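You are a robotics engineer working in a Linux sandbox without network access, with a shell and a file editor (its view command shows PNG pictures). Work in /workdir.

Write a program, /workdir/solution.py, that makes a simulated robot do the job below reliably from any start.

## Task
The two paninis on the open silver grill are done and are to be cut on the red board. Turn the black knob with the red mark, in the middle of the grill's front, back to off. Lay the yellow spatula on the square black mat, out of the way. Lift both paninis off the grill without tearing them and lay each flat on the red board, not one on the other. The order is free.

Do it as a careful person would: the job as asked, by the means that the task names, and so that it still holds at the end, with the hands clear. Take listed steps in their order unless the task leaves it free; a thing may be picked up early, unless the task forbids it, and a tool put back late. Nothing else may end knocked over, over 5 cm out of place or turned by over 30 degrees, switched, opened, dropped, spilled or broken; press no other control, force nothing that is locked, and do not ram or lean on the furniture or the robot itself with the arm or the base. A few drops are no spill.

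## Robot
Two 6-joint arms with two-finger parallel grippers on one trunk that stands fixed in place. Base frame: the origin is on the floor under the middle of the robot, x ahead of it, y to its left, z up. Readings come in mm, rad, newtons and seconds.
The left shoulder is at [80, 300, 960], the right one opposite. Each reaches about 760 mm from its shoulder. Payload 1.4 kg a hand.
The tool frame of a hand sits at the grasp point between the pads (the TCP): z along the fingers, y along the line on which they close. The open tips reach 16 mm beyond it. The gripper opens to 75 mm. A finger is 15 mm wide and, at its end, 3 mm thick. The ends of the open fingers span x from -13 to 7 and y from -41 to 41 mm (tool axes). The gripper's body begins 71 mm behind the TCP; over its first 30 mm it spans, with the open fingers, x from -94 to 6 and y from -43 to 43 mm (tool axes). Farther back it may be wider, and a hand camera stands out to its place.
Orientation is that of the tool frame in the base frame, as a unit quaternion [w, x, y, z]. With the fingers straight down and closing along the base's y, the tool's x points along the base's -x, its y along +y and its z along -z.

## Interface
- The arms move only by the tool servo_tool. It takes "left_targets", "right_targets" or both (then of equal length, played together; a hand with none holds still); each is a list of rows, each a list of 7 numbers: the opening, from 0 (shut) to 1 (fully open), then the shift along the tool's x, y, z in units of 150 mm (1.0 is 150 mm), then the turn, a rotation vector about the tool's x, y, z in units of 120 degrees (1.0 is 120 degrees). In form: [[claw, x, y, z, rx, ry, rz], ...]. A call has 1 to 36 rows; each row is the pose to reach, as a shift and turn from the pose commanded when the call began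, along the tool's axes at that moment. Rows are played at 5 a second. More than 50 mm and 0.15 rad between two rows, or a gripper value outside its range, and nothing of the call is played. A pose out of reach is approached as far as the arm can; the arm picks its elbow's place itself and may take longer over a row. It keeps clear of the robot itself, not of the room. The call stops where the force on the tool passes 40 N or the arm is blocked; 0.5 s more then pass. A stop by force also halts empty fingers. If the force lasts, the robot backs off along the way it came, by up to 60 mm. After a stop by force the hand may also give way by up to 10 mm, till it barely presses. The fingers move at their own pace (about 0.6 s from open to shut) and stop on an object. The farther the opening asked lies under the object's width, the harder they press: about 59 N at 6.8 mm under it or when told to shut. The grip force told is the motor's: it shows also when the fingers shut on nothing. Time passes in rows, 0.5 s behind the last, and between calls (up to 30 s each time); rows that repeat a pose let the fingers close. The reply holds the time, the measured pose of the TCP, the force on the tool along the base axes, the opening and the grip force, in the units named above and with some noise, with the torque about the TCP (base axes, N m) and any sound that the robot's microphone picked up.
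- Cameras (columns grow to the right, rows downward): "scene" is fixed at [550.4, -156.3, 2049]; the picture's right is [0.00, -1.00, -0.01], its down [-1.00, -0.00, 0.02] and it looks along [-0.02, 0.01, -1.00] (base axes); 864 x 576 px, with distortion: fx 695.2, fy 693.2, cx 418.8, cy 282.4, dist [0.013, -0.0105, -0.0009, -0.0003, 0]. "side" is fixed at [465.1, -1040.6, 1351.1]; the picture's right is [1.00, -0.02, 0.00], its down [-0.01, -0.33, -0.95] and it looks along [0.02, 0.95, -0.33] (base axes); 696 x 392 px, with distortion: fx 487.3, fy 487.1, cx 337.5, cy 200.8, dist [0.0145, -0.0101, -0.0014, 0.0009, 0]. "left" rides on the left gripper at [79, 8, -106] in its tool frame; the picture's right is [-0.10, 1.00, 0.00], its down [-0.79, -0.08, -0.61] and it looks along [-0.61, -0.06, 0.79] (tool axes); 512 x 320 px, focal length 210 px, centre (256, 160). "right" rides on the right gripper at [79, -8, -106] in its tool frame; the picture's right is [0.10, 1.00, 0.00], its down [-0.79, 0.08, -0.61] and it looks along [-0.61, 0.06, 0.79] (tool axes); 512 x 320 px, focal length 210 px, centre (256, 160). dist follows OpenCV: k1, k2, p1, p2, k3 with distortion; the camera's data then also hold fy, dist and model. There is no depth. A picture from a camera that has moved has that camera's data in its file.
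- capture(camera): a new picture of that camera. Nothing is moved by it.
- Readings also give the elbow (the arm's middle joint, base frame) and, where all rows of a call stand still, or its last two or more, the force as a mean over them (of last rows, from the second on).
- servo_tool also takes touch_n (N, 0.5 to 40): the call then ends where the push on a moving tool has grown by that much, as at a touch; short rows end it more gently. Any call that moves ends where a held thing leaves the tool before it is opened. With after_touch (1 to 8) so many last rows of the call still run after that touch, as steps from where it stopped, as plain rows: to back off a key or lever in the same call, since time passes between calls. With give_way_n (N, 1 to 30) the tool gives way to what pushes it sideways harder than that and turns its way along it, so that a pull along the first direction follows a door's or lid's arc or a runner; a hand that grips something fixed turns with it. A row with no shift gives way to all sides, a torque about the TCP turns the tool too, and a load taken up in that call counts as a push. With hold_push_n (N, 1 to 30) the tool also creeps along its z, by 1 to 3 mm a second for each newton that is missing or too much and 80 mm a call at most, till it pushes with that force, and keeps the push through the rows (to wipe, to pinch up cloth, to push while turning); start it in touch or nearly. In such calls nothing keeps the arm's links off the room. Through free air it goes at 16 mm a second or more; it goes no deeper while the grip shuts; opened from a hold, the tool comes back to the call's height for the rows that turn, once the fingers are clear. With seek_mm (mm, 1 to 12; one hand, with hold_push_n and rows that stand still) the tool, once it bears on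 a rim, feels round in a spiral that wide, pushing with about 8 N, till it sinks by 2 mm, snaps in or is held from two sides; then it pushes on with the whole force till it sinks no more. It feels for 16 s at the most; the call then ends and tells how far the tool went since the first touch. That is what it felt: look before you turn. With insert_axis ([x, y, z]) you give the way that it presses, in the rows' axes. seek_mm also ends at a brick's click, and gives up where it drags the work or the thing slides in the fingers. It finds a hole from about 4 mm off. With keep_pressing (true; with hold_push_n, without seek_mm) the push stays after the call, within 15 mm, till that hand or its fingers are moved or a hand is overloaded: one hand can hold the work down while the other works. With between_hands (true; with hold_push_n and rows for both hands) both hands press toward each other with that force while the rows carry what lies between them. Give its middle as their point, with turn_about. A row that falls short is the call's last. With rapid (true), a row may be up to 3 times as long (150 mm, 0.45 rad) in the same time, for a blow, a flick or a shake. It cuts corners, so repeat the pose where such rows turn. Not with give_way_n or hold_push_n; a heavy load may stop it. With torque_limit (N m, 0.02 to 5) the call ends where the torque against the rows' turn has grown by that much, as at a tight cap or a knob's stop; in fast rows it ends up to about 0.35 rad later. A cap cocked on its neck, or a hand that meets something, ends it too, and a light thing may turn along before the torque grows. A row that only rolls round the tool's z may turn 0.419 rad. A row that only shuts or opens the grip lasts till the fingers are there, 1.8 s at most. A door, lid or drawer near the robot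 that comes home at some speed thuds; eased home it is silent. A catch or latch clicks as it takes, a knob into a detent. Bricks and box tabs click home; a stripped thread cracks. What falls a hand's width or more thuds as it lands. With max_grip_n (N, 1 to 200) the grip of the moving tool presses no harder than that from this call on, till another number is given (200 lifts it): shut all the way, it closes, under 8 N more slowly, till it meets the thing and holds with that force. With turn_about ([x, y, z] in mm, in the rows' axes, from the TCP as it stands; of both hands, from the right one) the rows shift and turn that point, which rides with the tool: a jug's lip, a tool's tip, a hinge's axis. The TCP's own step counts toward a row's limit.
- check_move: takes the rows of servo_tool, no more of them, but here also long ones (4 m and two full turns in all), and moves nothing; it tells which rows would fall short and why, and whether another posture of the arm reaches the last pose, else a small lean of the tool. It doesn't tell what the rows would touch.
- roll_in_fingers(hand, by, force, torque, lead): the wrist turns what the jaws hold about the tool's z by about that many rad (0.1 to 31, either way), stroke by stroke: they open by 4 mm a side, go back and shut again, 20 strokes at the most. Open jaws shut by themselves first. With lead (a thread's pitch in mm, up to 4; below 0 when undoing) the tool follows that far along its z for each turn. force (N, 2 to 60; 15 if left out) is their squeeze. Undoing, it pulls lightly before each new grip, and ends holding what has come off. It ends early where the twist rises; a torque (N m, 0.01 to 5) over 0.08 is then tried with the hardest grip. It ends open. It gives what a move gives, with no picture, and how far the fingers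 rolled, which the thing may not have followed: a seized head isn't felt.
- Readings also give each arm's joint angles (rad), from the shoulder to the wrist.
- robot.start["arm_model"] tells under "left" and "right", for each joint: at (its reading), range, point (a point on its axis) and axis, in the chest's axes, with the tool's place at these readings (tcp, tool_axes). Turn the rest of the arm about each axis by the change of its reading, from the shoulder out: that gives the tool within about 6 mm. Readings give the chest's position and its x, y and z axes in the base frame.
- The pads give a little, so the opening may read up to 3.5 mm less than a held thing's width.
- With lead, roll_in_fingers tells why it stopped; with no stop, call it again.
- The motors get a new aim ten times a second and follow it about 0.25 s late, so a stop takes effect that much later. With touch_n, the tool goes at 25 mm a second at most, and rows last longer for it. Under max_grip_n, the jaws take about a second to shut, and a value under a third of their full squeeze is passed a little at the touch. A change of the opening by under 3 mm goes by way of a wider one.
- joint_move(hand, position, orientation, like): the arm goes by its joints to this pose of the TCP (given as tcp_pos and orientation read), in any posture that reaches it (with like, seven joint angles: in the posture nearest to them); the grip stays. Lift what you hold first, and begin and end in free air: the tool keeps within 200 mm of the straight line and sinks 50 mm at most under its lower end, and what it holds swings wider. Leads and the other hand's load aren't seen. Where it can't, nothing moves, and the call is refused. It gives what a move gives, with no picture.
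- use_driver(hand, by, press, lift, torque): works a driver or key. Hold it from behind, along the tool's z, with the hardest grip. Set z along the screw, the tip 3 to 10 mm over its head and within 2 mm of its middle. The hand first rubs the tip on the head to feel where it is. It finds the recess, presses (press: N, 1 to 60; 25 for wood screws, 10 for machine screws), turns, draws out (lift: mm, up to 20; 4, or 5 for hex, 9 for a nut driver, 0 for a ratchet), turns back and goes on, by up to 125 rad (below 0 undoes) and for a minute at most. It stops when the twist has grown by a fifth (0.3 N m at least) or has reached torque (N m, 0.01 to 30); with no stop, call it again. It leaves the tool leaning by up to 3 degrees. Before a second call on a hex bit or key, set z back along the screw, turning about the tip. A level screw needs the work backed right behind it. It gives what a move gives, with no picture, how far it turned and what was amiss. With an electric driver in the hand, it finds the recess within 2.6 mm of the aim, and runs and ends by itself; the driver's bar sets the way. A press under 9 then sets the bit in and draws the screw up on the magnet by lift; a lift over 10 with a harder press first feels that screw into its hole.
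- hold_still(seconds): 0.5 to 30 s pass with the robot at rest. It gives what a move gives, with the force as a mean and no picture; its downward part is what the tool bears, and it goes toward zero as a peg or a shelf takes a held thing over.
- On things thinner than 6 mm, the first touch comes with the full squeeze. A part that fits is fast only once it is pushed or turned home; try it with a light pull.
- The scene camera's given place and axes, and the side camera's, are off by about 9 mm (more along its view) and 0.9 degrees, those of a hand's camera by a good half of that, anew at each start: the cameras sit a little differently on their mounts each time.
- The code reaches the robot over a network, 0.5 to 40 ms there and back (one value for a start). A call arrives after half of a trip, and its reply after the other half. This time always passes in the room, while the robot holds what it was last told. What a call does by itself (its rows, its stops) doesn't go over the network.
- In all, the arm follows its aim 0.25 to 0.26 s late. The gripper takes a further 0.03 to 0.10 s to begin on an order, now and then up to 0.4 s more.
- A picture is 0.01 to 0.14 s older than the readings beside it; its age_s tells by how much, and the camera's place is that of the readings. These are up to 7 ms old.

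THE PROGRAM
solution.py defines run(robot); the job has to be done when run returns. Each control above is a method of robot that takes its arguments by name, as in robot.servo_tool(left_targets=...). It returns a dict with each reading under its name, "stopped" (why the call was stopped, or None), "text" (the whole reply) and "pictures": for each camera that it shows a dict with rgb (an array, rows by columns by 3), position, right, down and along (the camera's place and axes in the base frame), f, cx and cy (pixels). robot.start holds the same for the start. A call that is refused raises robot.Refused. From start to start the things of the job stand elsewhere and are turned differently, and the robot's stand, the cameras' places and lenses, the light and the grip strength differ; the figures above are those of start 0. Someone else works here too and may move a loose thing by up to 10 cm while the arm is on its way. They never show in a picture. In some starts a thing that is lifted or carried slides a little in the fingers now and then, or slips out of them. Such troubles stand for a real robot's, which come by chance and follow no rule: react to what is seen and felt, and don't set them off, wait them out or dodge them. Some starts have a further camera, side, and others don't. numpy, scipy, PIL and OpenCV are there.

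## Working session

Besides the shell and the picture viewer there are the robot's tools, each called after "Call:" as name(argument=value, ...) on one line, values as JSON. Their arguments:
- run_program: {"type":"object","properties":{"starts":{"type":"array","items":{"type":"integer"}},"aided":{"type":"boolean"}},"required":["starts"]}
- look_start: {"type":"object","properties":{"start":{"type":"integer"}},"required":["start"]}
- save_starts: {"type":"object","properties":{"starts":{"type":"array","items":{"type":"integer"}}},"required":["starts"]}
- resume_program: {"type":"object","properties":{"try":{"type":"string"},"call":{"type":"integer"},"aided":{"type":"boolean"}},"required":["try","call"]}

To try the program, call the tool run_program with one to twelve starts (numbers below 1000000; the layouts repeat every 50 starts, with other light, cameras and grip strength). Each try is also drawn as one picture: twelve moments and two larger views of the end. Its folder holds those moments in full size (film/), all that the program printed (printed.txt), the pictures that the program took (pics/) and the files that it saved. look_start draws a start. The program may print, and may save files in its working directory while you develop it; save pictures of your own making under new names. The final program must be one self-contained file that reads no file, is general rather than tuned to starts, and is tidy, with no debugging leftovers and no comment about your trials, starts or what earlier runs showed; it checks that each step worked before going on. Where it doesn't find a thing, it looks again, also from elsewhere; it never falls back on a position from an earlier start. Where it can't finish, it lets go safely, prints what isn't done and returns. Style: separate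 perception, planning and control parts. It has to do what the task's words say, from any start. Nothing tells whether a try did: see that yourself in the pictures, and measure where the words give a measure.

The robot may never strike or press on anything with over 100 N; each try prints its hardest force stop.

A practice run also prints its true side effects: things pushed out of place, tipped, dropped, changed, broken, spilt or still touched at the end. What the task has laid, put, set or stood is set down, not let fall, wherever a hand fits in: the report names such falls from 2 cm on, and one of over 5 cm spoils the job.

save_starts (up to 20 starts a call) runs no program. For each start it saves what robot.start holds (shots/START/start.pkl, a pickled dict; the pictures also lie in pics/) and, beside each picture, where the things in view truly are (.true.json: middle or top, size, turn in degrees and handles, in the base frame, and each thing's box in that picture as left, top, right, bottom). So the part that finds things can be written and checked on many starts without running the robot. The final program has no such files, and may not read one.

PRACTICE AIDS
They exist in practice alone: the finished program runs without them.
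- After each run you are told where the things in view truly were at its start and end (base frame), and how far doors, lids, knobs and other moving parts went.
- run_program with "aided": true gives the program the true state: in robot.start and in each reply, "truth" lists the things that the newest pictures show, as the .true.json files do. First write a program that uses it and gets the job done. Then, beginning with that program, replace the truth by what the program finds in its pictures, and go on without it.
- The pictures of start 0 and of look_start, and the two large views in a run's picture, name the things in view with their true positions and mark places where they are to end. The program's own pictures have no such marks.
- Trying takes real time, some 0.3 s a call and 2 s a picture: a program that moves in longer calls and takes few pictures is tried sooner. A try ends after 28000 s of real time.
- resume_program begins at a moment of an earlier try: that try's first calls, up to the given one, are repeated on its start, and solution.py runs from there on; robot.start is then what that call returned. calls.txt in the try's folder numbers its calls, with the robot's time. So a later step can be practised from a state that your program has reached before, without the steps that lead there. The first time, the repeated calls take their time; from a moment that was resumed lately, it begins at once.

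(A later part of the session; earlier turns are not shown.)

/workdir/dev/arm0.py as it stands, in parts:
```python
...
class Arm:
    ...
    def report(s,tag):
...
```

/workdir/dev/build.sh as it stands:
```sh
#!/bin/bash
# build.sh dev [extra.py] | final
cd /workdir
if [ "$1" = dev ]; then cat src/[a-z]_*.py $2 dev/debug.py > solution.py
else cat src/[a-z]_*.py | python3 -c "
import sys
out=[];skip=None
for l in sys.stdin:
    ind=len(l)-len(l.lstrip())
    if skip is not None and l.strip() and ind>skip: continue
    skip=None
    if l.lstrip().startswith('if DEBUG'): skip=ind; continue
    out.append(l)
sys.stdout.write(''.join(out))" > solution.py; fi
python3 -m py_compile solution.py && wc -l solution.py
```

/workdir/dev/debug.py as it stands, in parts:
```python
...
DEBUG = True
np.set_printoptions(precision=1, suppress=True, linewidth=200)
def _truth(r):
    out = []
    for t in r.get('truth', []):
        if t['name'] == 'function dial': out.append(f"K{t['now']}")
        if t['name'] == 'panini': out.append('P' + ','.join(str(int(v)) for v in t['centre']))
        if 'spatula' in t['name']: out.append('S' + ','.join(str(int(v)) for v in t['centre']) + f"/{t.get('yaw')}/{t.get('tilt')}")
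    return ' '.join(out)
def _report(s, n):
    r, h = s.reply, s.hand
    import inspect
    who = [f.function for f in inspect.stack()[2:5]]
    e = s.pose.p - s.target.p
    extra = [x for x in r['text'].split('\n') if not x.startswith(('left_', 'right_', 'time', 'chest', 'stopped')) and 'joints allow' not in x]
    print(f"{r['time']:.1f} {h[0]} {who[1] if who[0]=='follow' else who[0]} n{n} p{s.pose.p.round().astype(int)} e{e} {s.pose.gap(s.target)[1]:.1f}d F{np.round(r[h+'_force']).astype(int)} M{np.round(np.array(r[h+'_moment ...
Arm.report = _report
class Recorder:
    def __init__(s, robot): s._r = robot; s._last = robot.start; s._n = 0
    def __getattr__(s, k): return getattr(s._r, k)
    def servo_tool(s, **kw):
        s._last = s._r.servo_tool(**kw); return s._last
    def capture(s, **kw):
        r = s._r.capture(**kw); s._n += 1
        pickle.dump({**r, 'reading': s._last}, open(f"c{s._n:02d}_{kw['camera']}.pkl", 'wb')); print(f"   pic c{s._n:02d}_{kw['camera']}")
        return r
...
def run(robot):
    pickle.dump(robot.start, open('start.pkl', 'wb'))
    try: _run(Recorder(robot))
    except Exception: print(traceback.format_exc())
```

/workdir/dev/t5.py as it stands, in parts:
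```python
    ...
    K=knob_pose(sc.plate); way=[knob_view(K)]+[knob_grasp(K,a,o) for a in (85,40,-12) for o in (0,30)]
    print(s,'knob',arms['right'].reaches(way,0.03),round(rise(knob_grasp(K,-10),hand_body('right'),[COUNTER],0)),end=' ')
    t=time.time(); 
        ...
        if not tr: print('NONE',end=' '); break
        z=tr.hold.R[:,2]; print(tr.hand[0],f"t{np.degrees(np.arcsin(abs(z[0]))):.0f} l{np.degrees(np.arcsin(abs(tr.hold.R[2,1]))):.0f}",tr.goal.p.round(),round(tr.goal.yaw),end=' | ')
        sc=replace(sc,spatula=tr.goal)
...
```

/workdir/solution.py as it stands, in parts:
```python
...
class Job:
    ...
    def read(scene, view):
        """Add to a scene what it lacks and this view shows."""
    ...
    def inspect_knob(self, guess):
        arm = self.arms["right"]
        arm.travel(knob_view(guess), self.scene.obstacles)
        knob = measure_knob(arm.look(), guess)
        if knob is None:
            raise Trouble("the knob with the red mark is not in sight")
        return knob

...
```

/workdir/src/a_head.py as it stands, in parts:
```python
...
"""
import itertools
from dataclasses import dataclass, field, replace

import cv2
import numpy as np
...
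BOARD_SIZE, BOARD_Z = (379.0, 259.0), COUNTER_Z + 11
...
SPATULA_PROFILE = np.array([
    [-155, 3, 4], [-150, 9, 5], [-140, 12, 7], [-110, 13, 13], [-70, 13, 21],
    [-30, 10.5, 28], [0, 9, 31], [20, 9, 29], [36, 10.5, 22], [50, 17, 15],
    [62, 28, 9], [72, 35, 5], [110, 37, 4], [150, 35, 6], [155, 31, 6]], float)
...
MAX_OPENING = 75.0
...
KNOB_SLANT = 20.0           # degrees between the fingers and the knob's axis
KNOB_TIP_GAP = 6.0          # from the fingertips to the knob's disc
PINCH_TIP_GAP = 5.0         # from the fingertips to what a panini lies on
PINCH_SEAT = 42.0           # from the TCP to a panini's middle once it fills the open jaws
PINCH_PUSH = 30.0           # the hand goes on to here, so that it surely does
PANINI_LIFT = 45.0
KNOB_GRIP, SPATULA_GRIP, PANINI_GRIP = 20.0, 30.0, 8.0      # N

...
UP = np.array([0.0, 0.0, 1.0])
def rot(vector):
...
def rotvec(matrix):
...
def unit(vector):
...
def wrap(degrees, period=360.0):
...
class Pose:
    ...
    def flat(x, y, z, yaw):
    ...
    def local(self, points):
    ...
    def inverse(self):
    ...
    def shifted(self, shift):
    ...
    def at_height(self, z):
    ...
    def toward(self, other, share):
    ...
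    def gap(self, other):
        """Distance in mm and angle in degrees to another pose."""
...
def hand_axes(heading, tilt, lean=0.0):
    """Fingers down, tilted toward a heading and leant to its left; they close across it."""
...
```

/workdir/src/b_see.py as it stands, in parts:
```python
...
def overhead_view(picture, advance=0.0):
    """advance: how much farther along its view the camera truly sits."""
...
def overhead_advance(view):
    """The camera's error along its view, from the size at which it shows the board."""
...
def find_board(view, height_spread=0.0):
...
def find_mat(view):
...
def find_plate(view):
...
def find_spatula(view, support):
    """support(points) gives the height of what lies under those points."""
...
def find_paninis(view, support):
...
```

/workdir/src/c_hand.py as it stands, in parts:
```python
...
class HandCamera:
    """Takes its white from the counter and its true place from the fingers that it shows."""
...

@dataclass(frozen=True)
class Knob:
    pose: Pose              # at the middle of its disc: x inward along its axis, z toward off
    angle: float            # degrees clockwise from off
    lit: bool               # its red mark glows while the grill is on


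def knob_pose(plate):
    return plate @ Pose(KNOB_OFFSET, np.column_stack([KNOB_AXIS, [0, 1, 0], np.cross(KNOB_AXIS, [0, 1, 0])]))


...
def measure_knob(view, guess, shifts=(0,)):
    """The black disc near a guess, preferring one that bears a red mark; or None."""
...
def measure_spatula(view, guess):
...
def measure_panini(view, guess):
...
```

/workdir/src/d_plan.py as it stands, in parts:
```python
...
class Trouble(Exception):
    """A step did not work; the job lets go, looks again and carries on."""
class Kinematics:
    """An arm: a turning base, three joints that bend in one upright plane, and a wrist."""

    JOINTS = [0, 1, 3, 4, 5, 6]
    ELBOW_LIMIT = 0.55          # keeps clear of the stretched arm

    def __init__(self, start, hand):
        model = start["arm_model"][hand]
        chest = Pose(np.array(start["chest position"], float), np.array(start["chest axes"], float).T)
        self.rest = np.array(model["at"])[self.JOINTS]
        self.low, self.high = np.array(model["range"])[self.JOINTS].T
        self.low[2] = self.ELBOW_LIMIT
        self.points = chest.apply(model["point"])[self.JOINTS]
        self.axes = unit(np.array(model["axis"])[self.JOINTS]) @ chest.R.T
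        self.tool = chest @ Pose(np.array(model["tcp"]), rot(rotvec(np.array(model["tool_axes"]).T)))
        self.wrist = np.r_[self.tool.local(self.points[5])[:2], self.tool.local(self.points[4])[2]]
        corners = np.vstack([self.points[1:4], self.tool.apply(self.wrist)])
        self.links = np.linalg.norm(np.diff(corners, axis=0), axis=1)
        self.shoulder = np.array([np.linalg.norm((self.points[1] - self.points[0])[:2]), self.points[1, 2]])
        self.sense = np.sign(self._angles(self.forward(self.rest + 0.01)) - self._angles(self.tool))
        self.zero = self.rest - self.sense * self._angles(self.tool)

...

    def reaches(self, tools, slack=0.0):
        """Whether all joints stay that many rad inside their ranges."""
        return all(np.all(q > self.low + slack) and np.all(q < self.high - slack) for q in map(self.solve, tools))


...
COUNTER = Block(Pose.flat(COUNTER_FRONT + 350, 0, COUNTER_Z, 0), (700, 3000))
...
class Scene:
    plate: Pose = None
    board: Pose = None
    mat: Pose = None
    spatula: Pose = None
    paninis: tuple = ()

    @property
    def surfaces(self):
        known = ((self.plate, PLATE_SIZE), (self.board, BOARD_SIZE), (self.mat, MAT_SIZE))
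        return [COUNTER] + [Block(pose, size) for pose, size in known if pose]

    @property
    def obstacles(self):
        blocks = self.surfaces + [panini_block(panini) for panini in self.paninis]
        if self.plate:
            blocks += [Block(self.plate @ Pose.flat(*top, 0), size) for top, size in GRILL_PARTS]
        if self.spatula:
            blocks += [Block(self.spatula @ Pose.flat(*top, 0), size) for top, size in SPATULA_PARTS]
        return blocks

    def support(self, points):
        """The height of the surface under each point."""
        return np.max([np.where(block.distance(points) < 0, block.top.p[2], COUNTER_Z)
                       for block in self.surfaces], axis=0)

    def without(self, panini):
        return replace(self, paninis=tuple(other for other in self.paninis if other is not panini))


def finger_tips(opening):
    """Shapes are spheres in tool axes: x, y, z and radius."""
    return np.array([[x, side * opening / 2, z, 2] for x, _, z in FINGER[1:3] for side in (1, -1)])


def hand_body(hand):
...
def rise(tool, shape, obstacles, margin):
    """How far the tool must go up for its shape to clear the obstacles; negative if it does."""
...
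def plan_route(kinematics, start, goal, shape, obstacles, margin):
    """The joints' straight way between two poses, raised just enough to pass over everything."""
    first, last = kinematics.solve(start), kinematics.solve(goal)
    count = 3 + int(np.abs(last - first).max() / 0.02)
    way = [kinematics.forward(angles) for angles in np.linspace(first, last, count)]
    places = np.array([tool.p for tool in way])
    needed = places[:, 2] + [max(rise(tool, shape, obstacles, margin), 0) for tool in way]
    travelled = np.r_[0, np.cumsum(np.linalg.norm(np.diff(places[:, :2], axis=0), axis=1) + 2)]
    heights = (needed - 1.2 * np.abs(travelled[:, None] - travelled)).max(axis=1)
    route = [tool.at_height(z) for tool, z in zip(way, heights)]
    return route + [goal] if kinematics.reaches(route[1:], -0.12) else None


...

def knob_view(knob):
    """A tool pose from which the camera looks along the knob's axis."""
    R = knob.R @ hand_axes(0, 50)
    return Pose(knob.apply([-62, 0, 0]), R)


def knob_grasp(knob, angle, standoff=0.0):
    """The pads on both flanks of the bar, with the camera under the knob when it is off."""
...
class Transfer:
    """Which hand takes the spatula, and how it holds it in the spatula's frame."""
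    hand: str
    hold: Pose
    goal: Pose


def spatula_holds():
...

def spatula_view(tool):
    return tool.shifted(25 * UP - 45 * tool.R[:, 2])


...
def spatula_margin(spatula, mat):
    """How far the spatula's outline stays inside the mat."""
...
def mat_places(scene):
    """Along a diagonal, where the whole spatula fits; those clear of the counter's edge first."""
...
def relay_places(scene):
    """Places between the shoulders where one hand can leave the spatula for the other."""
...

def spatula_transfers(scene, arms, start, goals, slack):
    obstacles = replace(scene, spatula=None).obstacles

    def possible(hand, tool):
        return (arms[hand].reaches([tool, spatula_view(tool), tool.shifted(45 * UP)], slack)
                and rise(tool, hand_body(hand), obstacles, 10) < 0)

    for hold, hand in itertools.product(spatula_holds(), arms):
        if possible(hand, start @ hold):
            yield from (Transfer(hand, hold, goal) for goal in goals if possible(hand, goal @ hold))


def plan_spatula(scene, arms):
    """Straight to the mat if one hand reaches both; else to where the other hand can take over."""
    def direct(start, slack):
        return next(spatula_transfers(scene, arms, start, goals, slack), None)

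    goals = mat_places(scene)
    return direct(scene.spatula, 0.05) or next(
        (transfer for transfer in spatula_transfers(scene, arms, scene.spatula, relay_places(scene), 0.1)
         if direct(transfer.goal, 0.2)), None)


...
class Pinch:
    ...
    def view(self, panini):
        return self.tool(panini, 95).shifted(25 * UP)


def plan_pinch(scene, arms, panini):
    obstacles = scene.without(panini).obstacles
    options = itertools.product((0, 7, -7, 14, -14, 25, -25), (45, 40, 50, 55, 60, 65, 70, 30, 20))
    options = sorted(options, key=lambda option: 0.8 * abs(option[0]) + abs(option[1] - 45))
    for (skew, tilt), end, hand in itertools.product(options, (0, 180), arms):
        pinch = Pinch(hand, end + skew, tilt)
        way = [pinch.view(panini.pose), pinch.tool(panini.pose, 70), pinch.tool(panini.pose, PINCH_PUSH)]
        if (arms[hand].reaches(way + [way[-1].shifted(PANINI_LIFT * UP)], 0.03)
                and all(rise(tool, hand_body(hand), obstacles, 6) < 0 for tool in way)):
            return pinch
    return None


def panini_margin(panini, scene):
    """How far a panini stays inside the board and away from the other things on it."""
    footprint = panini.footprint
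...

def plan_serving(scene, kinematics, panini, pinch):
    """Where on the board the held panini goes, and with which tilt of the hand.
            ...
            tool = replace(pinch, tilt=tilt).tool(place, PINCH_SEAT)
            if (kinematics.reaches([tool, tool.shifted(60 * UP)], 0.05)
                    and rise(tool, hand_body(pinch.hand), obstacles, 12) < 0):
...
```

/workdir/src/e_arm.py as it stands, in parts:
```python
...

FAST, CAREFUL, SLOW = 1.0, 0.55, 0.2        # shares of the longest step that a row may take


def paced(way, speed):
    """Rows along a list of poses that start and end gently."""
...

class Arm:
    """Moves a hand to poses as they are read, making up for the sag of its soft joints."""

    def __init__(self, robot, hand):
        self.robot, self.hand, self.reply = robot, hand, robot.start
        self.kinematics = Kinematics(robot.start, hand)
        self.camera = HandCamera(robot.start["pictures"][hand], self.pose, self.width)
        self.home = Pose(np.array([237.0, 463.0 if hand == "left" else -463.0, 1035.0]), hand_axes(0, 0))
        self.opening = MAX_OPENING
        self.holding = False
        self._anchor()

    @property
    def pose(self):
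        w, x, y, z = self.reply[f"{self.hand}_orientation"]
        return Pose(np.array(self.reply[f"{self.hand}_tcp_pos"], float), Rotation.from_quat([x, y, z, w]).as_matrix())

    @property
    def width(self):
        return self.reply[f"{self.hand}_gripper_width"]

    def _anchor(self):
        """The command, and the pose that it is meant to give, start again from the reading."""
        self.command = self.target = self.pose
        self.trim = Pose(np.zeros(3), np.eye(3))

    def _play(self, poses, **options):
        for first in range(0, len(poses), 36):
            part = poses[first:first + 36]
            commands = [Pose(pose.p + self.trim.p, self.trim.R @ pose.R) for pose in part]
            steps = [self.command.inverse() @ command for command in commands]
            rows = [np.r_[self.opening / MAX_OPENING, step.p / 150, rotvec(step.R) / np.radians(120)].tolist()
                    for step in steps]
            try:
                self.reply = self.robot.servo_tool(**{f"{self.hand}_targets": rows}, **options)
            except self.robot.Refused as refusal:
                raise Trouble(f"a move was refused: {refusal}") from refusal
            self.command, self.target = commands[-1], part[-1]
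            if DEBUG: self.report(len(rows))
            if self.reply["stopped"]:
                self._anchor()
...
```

```bash
cd /workdir && python3 - <<'E'
s=open('src/d_plan.py').read()
s=s.replace('''    ELBOW_LIMIT = 0.55          # keeps clear of the stretched arm
''','')
s=s.replace('''        self.low[2] = self.ELBOW_LIMIT
''','')
old=s[s.index('    def reaches(self'):s.index('@dataclass(frozen=True)\nclass Block')]
new='''    def reaches(self, tools, spare=0.0):
        """Whether the arm gets to all poses with that many mm to spare before any limit."""
        low, high = self.low + spare / 150, self.high - spare / 150
        low[2] = self.zero[2] + 2 * np.arccos(1 - (spare + 0.5) / self.links[:2].sum())
        return all(np.all(low < angles) and np.all(angles < high) for angles in map(self.solve, tools))


'''
s=s.replace(old,new)
s=s.replace("kinematics.reaches(route[1:], -0.12)","kinematics.reaches(route[2:-2])")
s=s.replace("def spatula_transfers(scene, arms, start, goals, slack)","def spatula_transfers(scene, arms, start, goals, spare)").replace("tool.shifted(45 * UP)], slack)","tool.shifted(45 * UP)], spare)")
s=s.replace("def direct(start, slack)","def direct(start, spare)").replace("start, goals, slack), None)","start, goals, spare), None)")
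s=s.replace("direct(scene.spatula, 0.05)","direct(scene.spatula, 12)").replace("relay_places(scene), 0.1)","relay_places(scene), 12)").replace("direct(transfer.goal, 0.2)","direct(transfer.goal, 28)")
old=s[s.index('def plan_pinch'):s.index('def panini_margin')]
new='''def lifted(tool):
    """Where a panini is taken from a grasp: up, and a little toward the robot."""
    return tool.shifted(PANINI_LIFT * UP - 15 * unit(tool.R[:, 2] * [1, 1, 0]))


def plan_pinch(scene, arms, panini):
    obstacles = scene.without(panini).obstacles
    options = itertools.product((0, 7, -7, 14, -14, 21, -21, 30, -30), (45, 40, 50, 55, 60, 65, 70, 75, 30, 20))
    options = sorted(options, key=lambda option: 0.8 * abs(option[0]) + abs(option[1] - 45))
    for spare, (skew, tilt), end, hand in itertools.product((12, 4), options, (0, 180), arms):
        pinch = Pinch(hand, end + skew, tilt)
        way = [pinch.view(panini.pose), pinch.tool(panini.pose, 70), pinch.tool(panini.pose, PINCH_PUSH)]
        if (arms[hand].reaches(way + [lifted(way[-1])], spare)
                and all(rise(tool, hand_body(hand), obstacles, 2 + 0.6 * spare) < 0 for tool in way)):
            return pinch
    return None


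'''
s=s.replace(old,new)
s=s.replace("tool.shifted(60 * UP)], 0.05)","tool.shifted(60 * UP)], 15)")
s=s.replace('''    def without(self, panini):''','''    @property
    def complete(self):
        return all((self.plate, self.board, self.mat, self.spatula)) and len(self.paninis) == 2

    def without(self, panini):''')
s=s.replace('''def spatula_view(tool):''','''def spatula_load(hold):
    """The shape of the held spatula, for planning its route."""
    return np.insert(hold.local(SPATULA_PROFILE[::2] * [1, 0, 0]), 3, 5, axis=1)


def spatula_view(tool):''')
s=s.replace('''        return self.tool(panini, 95).shifted(25 * UP)
''','''        return self.tool(panini, 95).shifted(25 * UP)

    @property
    def load(self):
        """The shape of the held panini, whose far end droops."""
        tool = self.tool(Pose.flat(0, 0, 0, -self.heading), PINCH_SEAT)
        return np.insert(tool.local([[-40, 0, 22], [0, 25, 10], [0, -25, 10], [45, 0, -2]]), 3, 20, axis=1)
''')
open('src/d_plan.py','w').write(s)

s=open('src/a_head.py').read()
s=s.replace("import itertools\n","import itertools\nfrom collections import Counter\nfrom contextlib import suppress\n").replace("dataclass, field, replace","dataclass, replace").replace("KNOB_TIP_GAP = 6.0 ","KNOB_TIP_GAP = 7.0 ")
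open('src/a_head.py','w').write(s)

s=open('src/e_arm.py').read()
s=s[:s.index('class Arm:')]+'''class Arm:
    """Moves a hand to poses as they are read, making up for the friction of its soft joints."""

    def __init__(self, robot, hand):
        self.robot, self.hand, self.reply = robot, hand, robot.start
        self.kinematics = Kinematics(robot.start, hand)
        self.camera = HandCamera(robot.start["pictures"][hand], self.pose, self.width)
        side = 1 if hand == "left" else -1
        self.home = Pose(np.array([270.0, side * 500.0, 1060.0]), hand_axes(side * 20, 15))
        self.opening = MAX_OPENING
        self.taken_at = None            # where the hand took what it holds
        self.target = self.pose         # where the hand should be
        self.command = self.pose        # what the robot was last told
        self.trim = NO_TRIM             # from the one to the other

    @property
    def pose(self):
        w, x, y, z = self.reply[f"{self.hand}_orientation"]
        return Pose(np.array(self.reply[f"{self.hand}_tcp_pos"], float),
                    Rotation.from_quat([x, y, z, w]).as_matrix())

    @property
    def width(self):
        return self.reply[f"{self.hand}_gripper_width"]

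    def _play(self, poses, **options):
        for first in range(0, len(poses), 36):
            part = poses[first:first + 36]
            commands = [Pose(pose.p + self.trim.p, self.trim.R @ pose.R) for pose in part]
            steps = [self.command.inverse() @ command for command in commands]
            rows = [np.r_[self.opening / MAX_OPENING, step.p / 150, rotvec(step.R) / np.radians(120)].tolist()
                    for step in steps]
            try:
                self.reply = self.robot.servo_tool(**{f"{self.hand}_targets": rows}, **options)
            except self.robot.Refused as refusal:
                raise Trouble(f"a move was refused: {refusal}") from refusal
            self.command, self.target = commands[-1], part[-1]
            if DEBUG: self.report(len(rows))
            self._check_arrival()

    def _check_arrival(self):
        distance, angle = self.pose.gap(self.target)
        lost = distance > 35 or angle > 12
        if self.reply["stopped"] or lost or "out of reach" in self.reply["text"]:
            self.command, self.trim = self.pose, NO_TRIM
        if self.reply["stopped"] or lost:
            self.target = self.pose
            raise Trouble(self.reply["stopped"] or f"the {self.hand} hand fell short of its aim")

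    def follow(self, *legs, speed=CAREFUL):
        """Each leg is a list of poses; the hand slows down between legs."""
        rows, start = [], self.target
        for leg in legs:
            rows += paced([start] + leg, speed)
            start = leg[-1]
        self._play(rows)

    def move(self, *goals, speed=CAREFUL):
        self.follow(*[[goal] for goal in goals], speed=speed)

    def travel(self, goal, obstacles, load=None):
        """Go to a pose over the obstacles; load is the shape of what is held."""
        shape = np.vstack([hand_body(self.hand), finger_tips(MAX_OPENING)] + ([] if load is None else [load]))
        margins = (25, 12) if load is None else (15, 5)
        routes = (plan_route(self.kinematics, self.target, goal, shape, obstacles, margin) for margin in margins)
        route = next(filter(None, routes), None)
        if route is None:
            raise Trouble(f"the {self.hand} arm finds no free way")
        self.target, self.trim = self.command, NO_TRIM
        self.follow(route, speed=FAST if load is None else CAREFUL)

    def settle(self, tolerance, rounds=3):
        """Shift the command until the reading matches the target."""
        for _ in range(rounds):
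            distance, angle = self.pose.gap(self.target)
            if distance < tolerance and angle < tolerance:
                return
            shift = np.clip(self.target.p - self.pose.p, -12, 12)
            spin = np.clip(rotvec(self.target.R @ self.pose.R.T), -0.05, 0.05)
            self.trim = Pose(np.clip(self.trim.p + shift, -22, 22), rot(spin) @ self.trim.R)
            self._play([self.target])

    def shut(self, force):
        """Close the fingers with that force; returns how wide the held thing is."""
        self.opening = 0.0
        for _ in range(3):
            with suppress(Trouble):
                self._play([self.target] * 2, max_grip_n=force)
                if self.reply[f"{self.hand}_grasp_force"] > 0.5 * force:
                    break
        self.taken_at = self.pose
        return self.width

    def open(self, opening=MAX_OPENING):
        self.opening, self.taken_at = opening, None
        self._play([self.target])

    def look(self):
        picture = self.robot.capture(camera=self.hand)["pictures"][self.hand]
        return self.camera.view(picture, self.pose, self.width)
'''
s=s.replace("may take\n","may take\nNO_TRIM = Pose(np.zeros(3), np.eye(3))\n")
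open('src/e_arm.py','w').write(s)
E
cat > src/f_job.py <<'E'


# ======================================================================================
# Control: the job
# ======================================================================================

def need(found, complaint):
    if found is None:
        raise Trouble(complaint)
    return found


class Job:
    ATTEMPTS = {"knob": 4, "spatula": 8, "paninis": 9}

    def __init__(self, robot):
        self.robot = robot
        self.arms = {hand: Arm(robot, hand) for hand in ("right", "left")}
        self.reach = {hand: arm.kinematics for hand, arm in self.arms.items()}
        self.advance = overhead_advance(overhead_view(robot.start["pictures"]["scene"]))
        self.drift = np.zeros(3)        # the overhead camera's error, as measured at the knob
        self.scene = read_scene(Scene(), self.overhead(robot.start))
        self.knob = None

    def work(self):
        steps = {"knob": self.switch_off, "spatula": self.move_spatula, "paninis": self.serve_panini}
        attempts = Counter()
        if not self.scene.complete:
            self.survey()
        while todo := [name for name in self.left_to_do() if attempts[name] < self.ATTEMPTS[name]]:
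            attempts[todo[0]] += 1
            try:
                steps[todo[0]]()
            except Trouble as trouble:
                print(f"{todo[0]}: {trouble}")
                self.let_go()
            self.survey()
        for complaint in self.left_to_do().values():
            print(f"Not done: {complaint}.")

    def left_to_do(self):
        scene, todo = self.scene, {}
        if not (self.knob and self.knob.off):
            todo["knob"] = "the knob is not at off"
        if not (scene.spatula and scene.mat and spatula_margin(scene.spatula, scene.mat) > -12):
            todo["spatula"] = "the spatula is not on the mat"
        if not scene.board or len(scene.paninis) < 2 or unserved(scene):
            todo["paninis"] = "the paninis are not both on the board"
        return todo

    # Looking and keeping safe ----------------------------------------------------------

    def overhead(self, reply=None):
        reply = reply or self.robot.capture(camera="scene")
        view = overhead_view(reply["pictures"]["scene"], self.advance)
        view.pose = view.pose.shifted(self.drift)
        return view

    def views(self):
        """The counter from overhead; then again, and from each raised hand."""
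        yield self.overhead()
        yield self.overhead()
        for hand, lookout in LOOKOUTS:
            with suppress(Trouble):
                self.arms[hand].travel(lookout, self.scene.obstacles)
                yield self.arms[hand].look()
            self.park()

    def survey(self):
        self.park()
        scene = Scene()
        for view in self.views():
            scene = read_scene(scene, view)
            if scene.complete:
                break
        self.scene = replace(scene, plate=scene.plate or self.scene.plate)
        self.park()
        if DEBUG: self.tell()

    def park(self):
        for arm in self.arms.values():
            for _ in range(3):
                if arm.target.gap(arm.home)[0] < 30:
                    break
                try:
                    arm.travel(arm.home, self.scene.obstacles)
                except Trouble:
                    self.withdraw(arm)

    @staticmethod
    def withdraw(arm):
        with suppress(Trouble):
            arm.move(arm.target.shifted(20 * UP - 35 * arm.target.R[:, 2]))

    def let_go(self):
        """After a failed step: put back what is still held, open the hands and draw them away."""
        for arm in self.arms.values():
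            if arm.taken_at and arm.width > 8:
                with suppress(Trouble):
                    above = arm.taken_at.at_height(max(arm.taken_at.p[2], arm.target.p[2]))
                    arm.move(above.at_height(above.p[2]).toward(arm.target, 1).at_height(above.p[2]), above)
                    arm.move(arm.taken_at, speed=SLOW)
            if arm.target.gap(arm.home)[0] > 30:
                with suppress(Trouble):
                    arm.open(min(max(arm.width + 15, 28), MAX_OPENING) if arm.width < 12 else MAX_OPENING)
                self.withdraw(arm)
            arm.opening = MAX_OPENING

    # The knob --------------------------------------------------------------------------

    def find_knob(self, arm):
        """Look at the grill's front, from other places too if need be."""
        guess = self.knob.pose if self.knob else knob_pose(need(self.scene.plate, "the grill is not in sight"))
        for shift in ([0, 0, 0], [-40, 20, 10], [-40, -20, 10]):
            arm.travel(knob_view(guess).shifted(shift), self.scene.obstacles)
            knob = measure_knob(arm.look(), guess, (0,) if self.knob else (-30, -15, 0, 15, 30))
            if knob and (knob.lit or self.knob):
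                if not self.knob:
                    self.drift = (knob.pose.p - guess.p) * [1, 1, 0]
                self.knob = knob
                return knob
        raise Trouble("the knob with the red mark is not in sight")

    def switch_off(self):
        arm = self.arms["right"]
        knob = self.find_knob(arm)
        if knob.off:
            return
        arm.opening = 50.0
        arm.travel(knob_grasp(knob.pose, knob.angle, 25), [COUNTER])
        arm.settle(2.5)
        knob = need(measure_knob(arm.look(), knob.pose), "the knob is not between the fingers")
        arm.opening = KNOB_OPENING
        arm.move(knob_grasp(knob.pose, knob.angle, 18), knob_grasp(knob.pose, knob.angle), speed=SLOW)
        arm.settle(2.5, rounds=2)
        if DEBUG: arm.look()
        if not 4 < arm.shut(KNOB_GRIP) < 13:
            raise Trouble("the fingers missed the knob's bar")
        arm.follow([knob_grasp(knob.pose, angle) for angle in np.linspace(knob.angle, -1.0, 20)])
        arm.open(KNOB_OPENING)
        arm.move(knob_grasp(knob.pose, 0, 30))
        arm.opening = MAX_OPENING
        if not self.find_knob(arm).off:
            raise Trouble(f"the knob stands at {self.knob.angle:.0f} degrees")

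    # Carrying --------------------------------------------------------------------------

    def carry(self, arm, load, choose_place, lift):
        """Bring the load over its place; choose anew if the board or the mat has been moved."""
        for _ in range(3):
            place = need(choose_place(self.scene), "there is no place to lay it")
            arm.travel(place.shifted(lift * UP), self.scene.obstacles, load)
            before = self.scene
            self.scene = follow_surfaces(before, self.overhead())
            if self.scene is before:
                arm.settle(4, rounds=2)
                return place
        raise Trouble("its place keeps moving")

    # The spatula -----------------------------------------------------------------------

    def move_spatula(self):
        spatula = need(self.scene.spatula, "the spatula is not in sight")
        need(self.scene.mat, "the mat is not in sight")
        transfer = need(plan_spatula(self.scene, self.reach), "no hand can take it to the mat")
        arm, hold = self.arms[transfer.hand], transfer.hold
        arm.travel(spatula_view(spatula @ hold), self.scene.obstacles)
        seen = need(measure_spatula(arm.look(), spatula), "it is not where it was")
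        grasp = Pose.flat(*seen.p, seen.yaw) @ hold
        arm.opening = SPATULA_OPENING
        arm.move(grasp.shifted(30 * UP), grasp)
        arm.settle(4, rounds=2)
        if DEBUG: arm.look()
        if not 12 < arm.shut(SPATULA_GRIP) < 32:
            raise Trouble("the fingers missed its neck")
        hold = hold.at_height(arm.pose.p[2] - spatula.p[2])
        arm.move(grasp.shifted(30 * UP), speed=SLOW)
        self.scene = replace(self.scene, spatula=None)
        place = self.carry(arm, spatula_load(hold), lambda scene: spatula_place(scene, arm.kinematics, transfer, hold), 30)
        arm.move(place.shifted(-10 * UP), speed=SLOW)
        arm.open(SPATULA_OPENING)
        arm.move(place.shifted(45 * UP))
        arm.opening = MAX_OPENING
        self.scene = replace(self.scene, spatula=place @ hold.inverse())

    # The paninis -----------------------------------------------------------------------

    def serve_panini(self):
        need(self.scene.board, "the board is not in sight")
        pinches = ((panini, plan_pinch(self.scene, self.reach, panini)) for panini in unserved(self.scene))
        panini, pinch = need(next((pair for pair in pinches if pair[1]), None), "none is in sight and in reach")
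        if DEBUG: print("PINCH", pinch, panini.pose.p, panini.pose.yaw)
        arm = self.arms[pinch.hand]
        self.pinch_panini(arm, panini, pinch)
        height = arm.pose.p[2] - pinch.tool(panini.pose, 0).p[2]
        arm.move(lifted(arm.target), speed=SLOW)
        if DEBUG: arm.look()
        self.scene = self.scene.without(panini)
        place = self.carry(arm, pinch.load, lambda scene: plan_serving(scene, arm.kinematics, panini, pinch), PANINI_LIFT)
        if DEBUG: arm.look()
        place = place.shifted(height * UP)
        arm.move(place.shifted(-6 * UP), speed=SLOW)
        if DEBUG: arm.look()
        arm.open()
        back = -unit(place.R[:, 2] * [1, 1, 0])
        arm.move(place.shifted(15 * UP + 25 * back), place.shifted(65 * UP + 40 * back))

    def pinch_panini(self, arm, panini, pinch):
        """Slide the open fingers along its sides until it fills them, and squeeze it lightly."""
        def measured(guess):
            seen = need(measure_panini(arm.look(), replace(panini, pose=guess)), "it is not where it was")
            return Pose.flat(*seen.pose.p, panini.pose.yaw)

        arm.travel(pinch.view(panini.pose), self.scene.obstacles)
        lying = measured(panini.pose)
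        arm.move(pinch.tool(lying, 78))
        arm.settle(3, rounds=2)
        lying = measured(lying)
        arm.move(pinch.tool(lying, 62), speed=SLOW)
        arm.settle(2.5, rounds=1)
        for short in (PINCH_PUSH, PINCH_PUSH - 10):
            arm.move(pinch.tool(lying, short), speed=SLOW)
            arm.settle(4, rounds=1)
            if DEBUG: arm.look()
            if 48 < arm.shut(PANINI_GRIP) < 72:
                return
            arm.open()
        raise Trouble("the fingers found no good hold on it")


def run(robot):
    Job(robot).work()
E
python3 - <<'E'
s=open('/workdir/src/a_head.py').read()
s=s.replace("KNOB_GRIP, SPAT","KNOB_OPENING, SPATULA_OPENING = 26.0, 55.0\nKNOB_GRIP, SPAT")
open('/workdir/src/a_head.py','w').write(s)
s=open('/workdir/src/c_hand.py').read()
s=s.replace('''glows while the grill is on
''','''glows while the grill is on

    @property
    def off(self):
        return abs(self.angle) < 6 and not self.lit
''')
open('/workdir/src/c_hand.py','w').write(s)
s=open('/workdir/src/d_plan.py').read()
s=s.replace('''def finger_tips(opening):''','''def read_scene(scene, view):
    """Add to a scene what it lacks and this view shows."""
    scene = replace(scene, plate=scene.plate or find_plate(view), board=scene.board or find_board(view),
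                    mat=scene.mat or find_mat(view))
    return replace(scene, spatula=scene.spatula or find_spatula(view, scene.support),
                   paninis=max(scene.paninis, tuple(find_paninis(view, scene.support)), key=len))


def follow_surfaces(scene, view):
    """The same scene, unless the view shows that the board or the mat has been moved."""
    def moved(old, new):
        return old and new and (old.gap(new)[0] > 15 or abs(wrap(new.yaw - old.yaw, 90)) > 6)

    board, mat = find_board(view), find_mat(view)
    if DEBUG: print("   hover", board and (board.p - scene.board.p), mat and (mat.p - scene.mat.p))
    if moved(scene.board, board):
        carried = board @ scene.board.inverse()
        scene = replace(scene, board=board, paninis=tuple(
            replace(panini, pose=carried @ panini.pose) if panini.pose.p[2] == BOARD_Z else panini
            for panini in scene.paninis))
    return replace(scene, mat=mat) if moved(scene.mat, mat) else scene


def finger_tips(opening):''')
s=s.replace('''    hold: Pose
    goal: Pose
''','''    hold: Pose
    goal: Pose
    onto_mat: bool = True
''')
s=s.replace('''        (transfer for transfer in spatula_transfers(scene, arms, scene.spatula, relay_places(scene), 12)
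''','''        (replace(transfer, onto_mat=False)
         for transfer in spatula_transfers(scene, arms, scene.spatula, relay_places(scene), 12)
''')
s=s.replace('''@dataclass(frozen=True)
class Pinch:''','''def spatula_place(scene, kinematics, transfer, hold):
    """The tool pose that lays the held spatula down, on the mat as it lies now."""
    goals = [transfer.goal]
    if transfer.onto_mat and spatula_margin(transfer.goal, scene.mat) < 0:
        goals = mat_places(scene) + relay_places(scene)
    return next((goal @ hold for goal in goals if kinematics.reaches([(goal @ hold).shifted(35 * UP)], 5)), None)


@dataclass(frozen=True)
class Pinch:''')
s=s.replace('''def plan_serving(''','''def unserved(scene):
    """The paninis that do not yet lie free on the board, nearest first."""
    return sorted((panini for panini in scene.paninis if panini_margin(panini, scene) < -3),
                  key=lambda panini: panini.pose.gap(scene.board)[0])


def plan_serving(''')
s=s.replace('''def knob_view(knob):''','''LOOKOUTS = [(hand, Pose(np.array([360.0, y, 1170.0]), hand_axes(0, 12)))
            for hand, y in (("right", -480), ("right", -200), ("left", 200))]


def knob_view(knob):''')
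open('/workdir/src/d_plan.py','w').write(s)
s=open('/workdir/src/f_job.py').read()
s=s.replace('''                    above = arm.taken_at.at_height(max(arm.taken_at.p[2], arm.target.p[2]))
                    arm.move(above.at_height(above.p[2]).toward(arm.target, 1).at_height(above.p[2]), above)
                    arm.move(arm.taken_at, speed=SLOW)
''','''                    if arm.target.gap(arm.taken_at)[0] > 60:
                        z = max(arm.taken_at.p[2] + PANINI_LIFT, arm.target.p[2])
                        arm.move(arm.target.at_height(z), arm.taken_at.at_height(z))
                    arm.move(arm.taken_at, speed=SLOW)
''').replace("arm.open(min(max(arm.width + 15, 28), MAX_OPENING) if arm.width < 12 else MAX_OPENING)","arm.open(KNOB_OPENING if arm.width < 13 else MAX_OPENING)")
open('/workdir/src/f_job.py','w').write(s)
s=open('/workdir/dev/debug.py').read()
s=s.replace("class Recorder:",'''def _tell(j):
    s = j.scene; f = lambda p: p and f"{p.p.round().astype(int)}{p.yaw:.0f}"
    print("SCENE", "G", f(s.plate), "B", f(s.board), "M", f(s.mat), "S", f(s.spatula), s.spatula and s.mat and round(spatula_margin(s.spatula, s.mat)), [(f(p.pose), s.board and round(panini_margin(p, s))) for p in s.paninis])
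Job.tell = _tell
class Recorder:''').replace("who[1] if who[0]=='follow' else who[0]","who[1] if who[0]=='follow' else who[0]")
s=s.replace("def _truth(r):\n    out = []","_seen = set()\ndef _truth(r):\n    global _seen\n    out = []").replace("    return ' '.join(out)","    new = [o for o in out if o not in _seen]; _seen = set(out)\n    return ' '.join(new)")
s=s.replace("""        if 'spatula' in""","""        if t['name'] in ('table mat', 'plastic board') and 'centre' in t: out.append(t['name'][-3].upper() + ','.join(str(int(v)) for v in t['centre']))
        if 'spatula' in""")
s=s.replace("    except Exception: print(traceback.format_exc())","    except Exception: print(traceback.format_exc())\n    print(' \\n' * 1500, end='END')")
open('/workdir/dev/debug.py','w').write(s)
E
dev/build.sh dev; cd dev; sed -i "s/reaches(way,0.03)/reaches(way,5)/; s/,end=' | ')\$/,end=' | ')/" t5.py; python3 t5.py 0 40 | cut -c1-170
```

```text
1271 solution.py
[264.  252.3  74. ] [ -44.    -0.  -166.3] [ 20. 960.] [-0.0, 0.0, 0.24, -0.24, 0.0, -0.0] [0.0, -0.0, 0.0001, -0.0001, 0.0001, -0.0]
[264.  252.2  74. ] [ -44.     0.  -166.3] [ 20. 960.] [-0.0, 0.0, 0.24, -0.24, 3.142, -0.0] [0.0, 0.0, -0.0, 0.0, 0.0, 0.0]
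0 knob True -24 r t0 l20 [480. -30. 918.] 100 | l t45 l0 [588. 146. 916.] 125 | 0.1s 0 45 [60. 19.] -30 45 61 | 14 55 [-80. -19.] -30 50 42 | 0.8s
1 knob True -24 r t0 l20 [450.  30. 918.] 120 | l t30 l0 [457. 208. 916.] 125 | 0.1s 0 45 [60. 21.] -30 45 61 | 14 55 [-80. -21.] -30 50 42 | 0.7s
2 knob True -24 r t0 l20 [480.   0. 918.] 120 | l t30 l0 [486. 186. 916.] 155 | 0.1s 0 45 [60. 21.] -30 45 61 | 14 55 [-80. -21.] -30 50 42 | 0.7s
3 knob True -24 r t0 l20 [480.   0. 916.] 140 | l t30 l0 [533. 231. 916.] 133 | 0.1s 0 45 [60. 20.] -30 45 62 | 14 55 [-80. -19.] -30 50 43 | 0.7s
4 knob True -24 r t45 l12 [459. 149. 916.] 37 | 0.0s 0 45 [60. 20.] -30 45 60 | 14 55 [-80. -20.] -30 50 42 | 0.7s
5 knob True -24 r t0 l20 [480.  30. 916.] 140 | l t30 l0 [549. 250. 916.] -177 | 0.1s 0 45 [60. 20.] -15 45 65 | 7 50 [-90. -10.] -45 50 42 | 0.7s
6 knob True -24 r t0 l20 [480.   0. 916.] 140 | l t30 l0 [545. 208. 916.] 179 | 0.1s 0 45 [60. 20.] -30 45 62 | 14 55 [-80. -19.] -30 50 43 | 0.8s
7 knob True -24 r t45 l12 [476. 157. 916.] 44 | 0.0s 0 45 [60. 20.] -30 45 61 | 14 55 [-80. -20.] -30 50 41 | 0.8s
8 knob True -24 r t0 l20 [480.   0. 916.] 120 | l t45 l0 [583. 239. 916.] 150 | 0.1s 0 45 [60. 20.] -30 45 59 | 14 55 [-80. -20.] -30 50 40 | 0.8s
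9 knob True -24 r t0 l20 [480.   0. 918.] 120 | l t30 l0 [500. 167. 916.] 135 | 0.1s 0 45 [60. 19.] -30 45 62 | 14 55 [-80. -19.] -30 50 42 | 0.8s
10 knob True -24 r t0 l20 [480.   0. 918.] 120 | l t30 l0 [495. 202. 916.] 154 | 0.1s 0 45 [60. 20.] -30 45 60 | 14 55 [-80. -20.] -30 50 44 | 0.8s
11 knob True -24 r t0 l20 [480.   0. 916.] 120 | l t30 l0 [547. 236. 916.] -168 | 0.1s 0 45 [60. 20.] -15 45 65 | 14 50 [-90.  -9.] -45 50 43 | 0.8s
12 knob True -24 r t0 l20 [450.  30. 918.] 120 | l t30 l0 [522. 185. 916.] 119 | 0.1s 0 45 [60. 21.] -30 45 60 | 7 55 [-80. -21.] -30 50 40 | 0.8s
13 knob True -24 r t0 l20 [480.   0. 918.] 120 | l t30 l0 [485. 187. 916.] 149 | 0.1s 0 45 [60. 20.] -30 45 59 | 7 55 [-80. -20.] -45 45 43 | 0.7s
14 knob True -24 r t0 l20 [480.   0. 916.] 120 | l t30 l0 [560. 235. 916.] 163 | 0.1s 0 45 [60. 20.] -30 45 59 | 14 55 [-80. -20.] -30 50 43 | 0.8s
15 knob True -24 r t0 l20 [480.  30. 916.] 140 | l t30 l0 [545. 276. 916.] -157 | 0.1s 0 45 [60. 20.] -15 45 66 | 14 50 [-80. -20.] -45 45 41 | 0.8s
16 knob True -24 r t15 l12 [450. -30. 916.] 120 | l t30 l0 [490. 202. 916.] 126 | 0.1s 0 45 [60. 21.] -30 45 58 | 7 55 [-80. -21.] -45 45 42 | 0.8s
17 knob True -24 r t0 l20 [480.   0. 916.] 140 | l t45 l0 [588. 174. 916.] -164 | 0.1s 0 45 [60. 19.] -30 45 59 | 7 55 [-80. -19.] -45 45 43 | 0.8s
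18 knob True -24 r t0 l20 [450.  30. 918.] 120 | l t30 l0 [490. 234. 916.] 160 | 0.1s 0 45 [60. 21.] -30 45 55 | 14 55 [-80. -21.] -30 50 40 | 0.8s
19 knob True -24 r t0 l20 [480.   0. 918.] 120 | l t30 l0 [551. 188. 916.] 137 | 0.1s 0 50 [60. 20.] -30 45 55 | 14 55 [-80. -20.] -30 50 39 | 0.8s
20 knob True -24 r t45 l12 [434. 143. 916.] 67 | 0.0s 0 45 [60. 20.] -30 45 61 | 7 55 [-80. -21.] -30 50 40 | 0.8s
21 knob True -24 r t45 l12 [477. 155. 916.] 47 | 0.0s 0 45 [60. 20.] -30 45 61 | 14 55 [-80. -20.] -30 50 41 | 0.8s
22 knob True -24 r t0 l20 [510.   0. 918.] 140 | l t45 l0 [583. 132. 916.] 126 | 0.1s 0 45 [60. 19.] -30 45 63 | 14 55 [-80. -18.] -30 50 43 | 0.8s
23 knob True -24 r t0 l20 [480.   0. 916.] 140 | l t45 l0 [580. 165. 916.] 160 | 0.1s 0 45 [60. 20.] -30 45 59 | 14 55 [-80. -21.] -30 50 42 | 0.8s
24 knob True -24 r t0 l20 [480.   0. 916.] 140 | l t30 l0 [486. 244. 916.] 148 | 0.1s 0 45 [60. 21.] -30 45 61 | 14 55 [-80. -21.] -30 50 43 | 0.8s
25 knob True -24 r t30 l20 [419. 116. 916.] 57 | 0.0s 0 50 [60. 20.] -30 45 62 | 30 60 [-80. -20.] -30 50 43 | 0.8s
26 knob True -24 r t45 l12 [418. 166. 916.] 44 | 0.0s 0 45 [60. 20.] -30 45 61 | 14 55 [-80. -20.] -30 50 40 | 0.8s
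27 knob True -24 r t0 l20 [480. -60. 916.] 80 | l t45 l12 [538. 203. 916.] 133 | 0.2s 0 50 [60. 20.] -30 45 62 | 30 60 [-80. -20.] -30 50 44 | 0.8s
28 knob True -24 r t0 l20 [450.   0. 918.] 100 | l t30 l0 [546. 201. 916.] 138 | 0.1s 0 45 [60. 20.] -30 45 60 | 14 55 [-80. -21.] -30 50 42 | 0.8s
29 knob True -24 r t0 l20 [480. -30. 916.] 120 | l t45 l0 [549. 225. 916.] 139 | 0.1s 0 45 [60. 20.] -30 45 60 | 14 55 [-80. -20.] -30 50 40 | 0.8s
30 knob True -24 r t0 l20 [480.   0. 918.] 120 | l t30 l0 [472. 154. 916.] 119 | 0.1s 0 45 [60. 20.] -30 45 60 | 14 55 [-80. -20.] -30 50 42 | 0.8s
31 knob True -24 r t0 l20 [480.   0. 916.] 120 | l t30 l0 [505. 271. 916.] -174 | 0.1s 0 45 [60. 20.] -15 45 64 | 14 50 [-90. -10.] -45 50 44 | 0.8s
32 knob True -24 r t30 l20 [448. 108. 916.] 108 | 0.0s 0 50 [60. 21.] -30 45 60 | 21 55 [-80. -22.] -30 50 45 | 0.8s
33 knob True -24 r t0 l20 [480.   0. 916.] 140 | l t30 l0 [513. 214. 916.] 116 | 0.1s 0 45 [60. 20.] -30 45 58 | 14 55 [-80. -20.] -30 50 41 | 0.8s
34 knob True -24 r t0 l20 [480.   0. 918.] 120 | l t45 l0 [576. 147. 916.] 129 | 0.1s 0 45 [60. 20.] -30 45 56 | 14 55 [-80. -20.] -30 50 40 | 0.7s
35 knob True -24 r t0 l20 [480.   0. 916.] 140 | l t30 l0 [522. 218. 916.] 176 | 0.1s 0 45 [60. 20.] -30 45 60 | 14 55 [-80. -20.] -30 50 43 | 0.8s
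36 knob True -24 r t0 l20 [480.   0. 918.] 120 | l t30 l0 [537. 152. 916.] 120 | 0.1s 0 45 [60. 19.] -30 45 57 | 7 55 [-80. -19.] -45 45 39 | 0.8s
37 knob True -24 r t0 l20 [480.   0. 916.] 140 | l t45 l0 [561. 195. 916.] 125 | 0.1s 0 45 [60. 20.] -30 45 61 | 14 55 [-80. -20.] -30 50 41 | 0.8s
38 knob True -24 r t0 l20 [480.   0. 918.] 120 | l t30 l0 [538. 149. 916.] 131 | 0.1s 0 45 [60. 20.] -30 45 61 | 7 55 [-80. -20.] -30 50 39 | 0.8s
39 knob True -24 r t0 l20 [480.   0. 918.] 120 | l t30 l0 [520. 198. 916.] 152 | 0.1s 0 45 [60. 20.] -30 45 61 | 7 55 [-80. -21.] -30 50 39 | 0.8s
```

```bash
cd /workdir && python3 - <<'E'
s=open('src/d_plan.py').read()
s=s.replace('''    options = itertools.product((0, 7, -7, 14, -14, 21, -21, 30, -30), (45, 40, 50, 55, 60, 65, 70, 75, 30, 20))
    options = sorted(options, key=lambda option: 0.8 * abs(option[0]) + abs(option[1] - 45))
    for spare, (skew, tilt), end, hand in itertools.product((12, 4), options, (0, 180), arms):
''','''    options = sorted(itertools.product(range(-30, 31, 5), range(20, 76, 5), (12, 8, 4)),
                     key=lambda option: 0.07 * option[0] ** 2 + abs(option[1] - 46) - 2.5 * option[2])
    for (skew, tilt, spare), end, hand in itertools.product(options, (0, 180), arms):
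''')
open('src/d_plan.py','w').write(s)
E
sed -i "s/print(' \\\\n' \* 1500, end='END')/print(' ' * 3000, end='END')/" dev/debug.py; tail -2 dev/debug.py; dev/build.sh dev; cd dev; python3 t5.py 24 33 | cut -c1-170
```

```text
    except Exception: print(traceback.format_exc())
    print(' ' * 3000, end='END')
1271 solution.py
24 knob True -24 r t0 l20 [480.   0. 916.] 140 | l t30 l0 [486. 244. 916.] 148 | 0.1s 0 45 [60. 21.] -30 45 61 | 10 55 [-80. -21.] -30 50 42 | 0.8s
25 knob True -24 r t30 l20 [419. 116. 916.] 57 | 0.0s 0 50 [60. 20.] -30 45 62 | 15 60 [-80. -20.] -30 50 44 | 0.9s
26 knob True -24 r t45 l12 [418. 166. 916.] 44 | 0.0s 0 45 [60. 20.] -30 45 61 | 10 55 [-80. -20.] -30 50 39 | 0.9s
27 knob True -24 r t0 l20 [480. -60. 916.] 80 | l t45 l12 [538. 203. 916.] 133 | 0.2s 0 50 [60. 20.] -30 45 62 | 10 60 [-80. -20.] -30 50 41 | 0.9s
28 knob True -24 r t0 l20 [450.   0. 918.] 100 | l t30 l0 [546. 201. 916.] 138 | 0.1s 0 45 [60. 20.] -30 45 60 | 10 55 [-80. -21.] -30 50 41 | 0.8s
29 knob True -24 r t0 l20 [480. -30. 916.] 120 | l t45 l0 [549. 225. 916.] 139 | 0.1s 0 45 [60. 20.] -30 45 60 | 10 55 [-80. -20.] -30 50 39 | 0.8s
30 knob True -24 r t0 l20 [480.   0. 918.] 120 | l t30 l0 [472. 154. 916.] 119 | 0.1s 0 45 [60. 20.] -30 45 60 | 10 55 [-80. -20.] -30 50 41 | 0.8s
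31 knob True -24 r t0 l20 [480.   0. 916.] 120 | l t30 l0 [505. 271. 916.] -174 | 0.1s 0 45 [60. 20.] -15 45 64 | 10 50 [-90. -10.] -45 50 43 | 0.8s
32 knob True -24 r t30 l20 [448. 108. 916.] 108 | 0.0s 5 45 [60. 21.] -30 45 58 | 10 60 [-80. -22.] -30 50 45 | 0.9s
```

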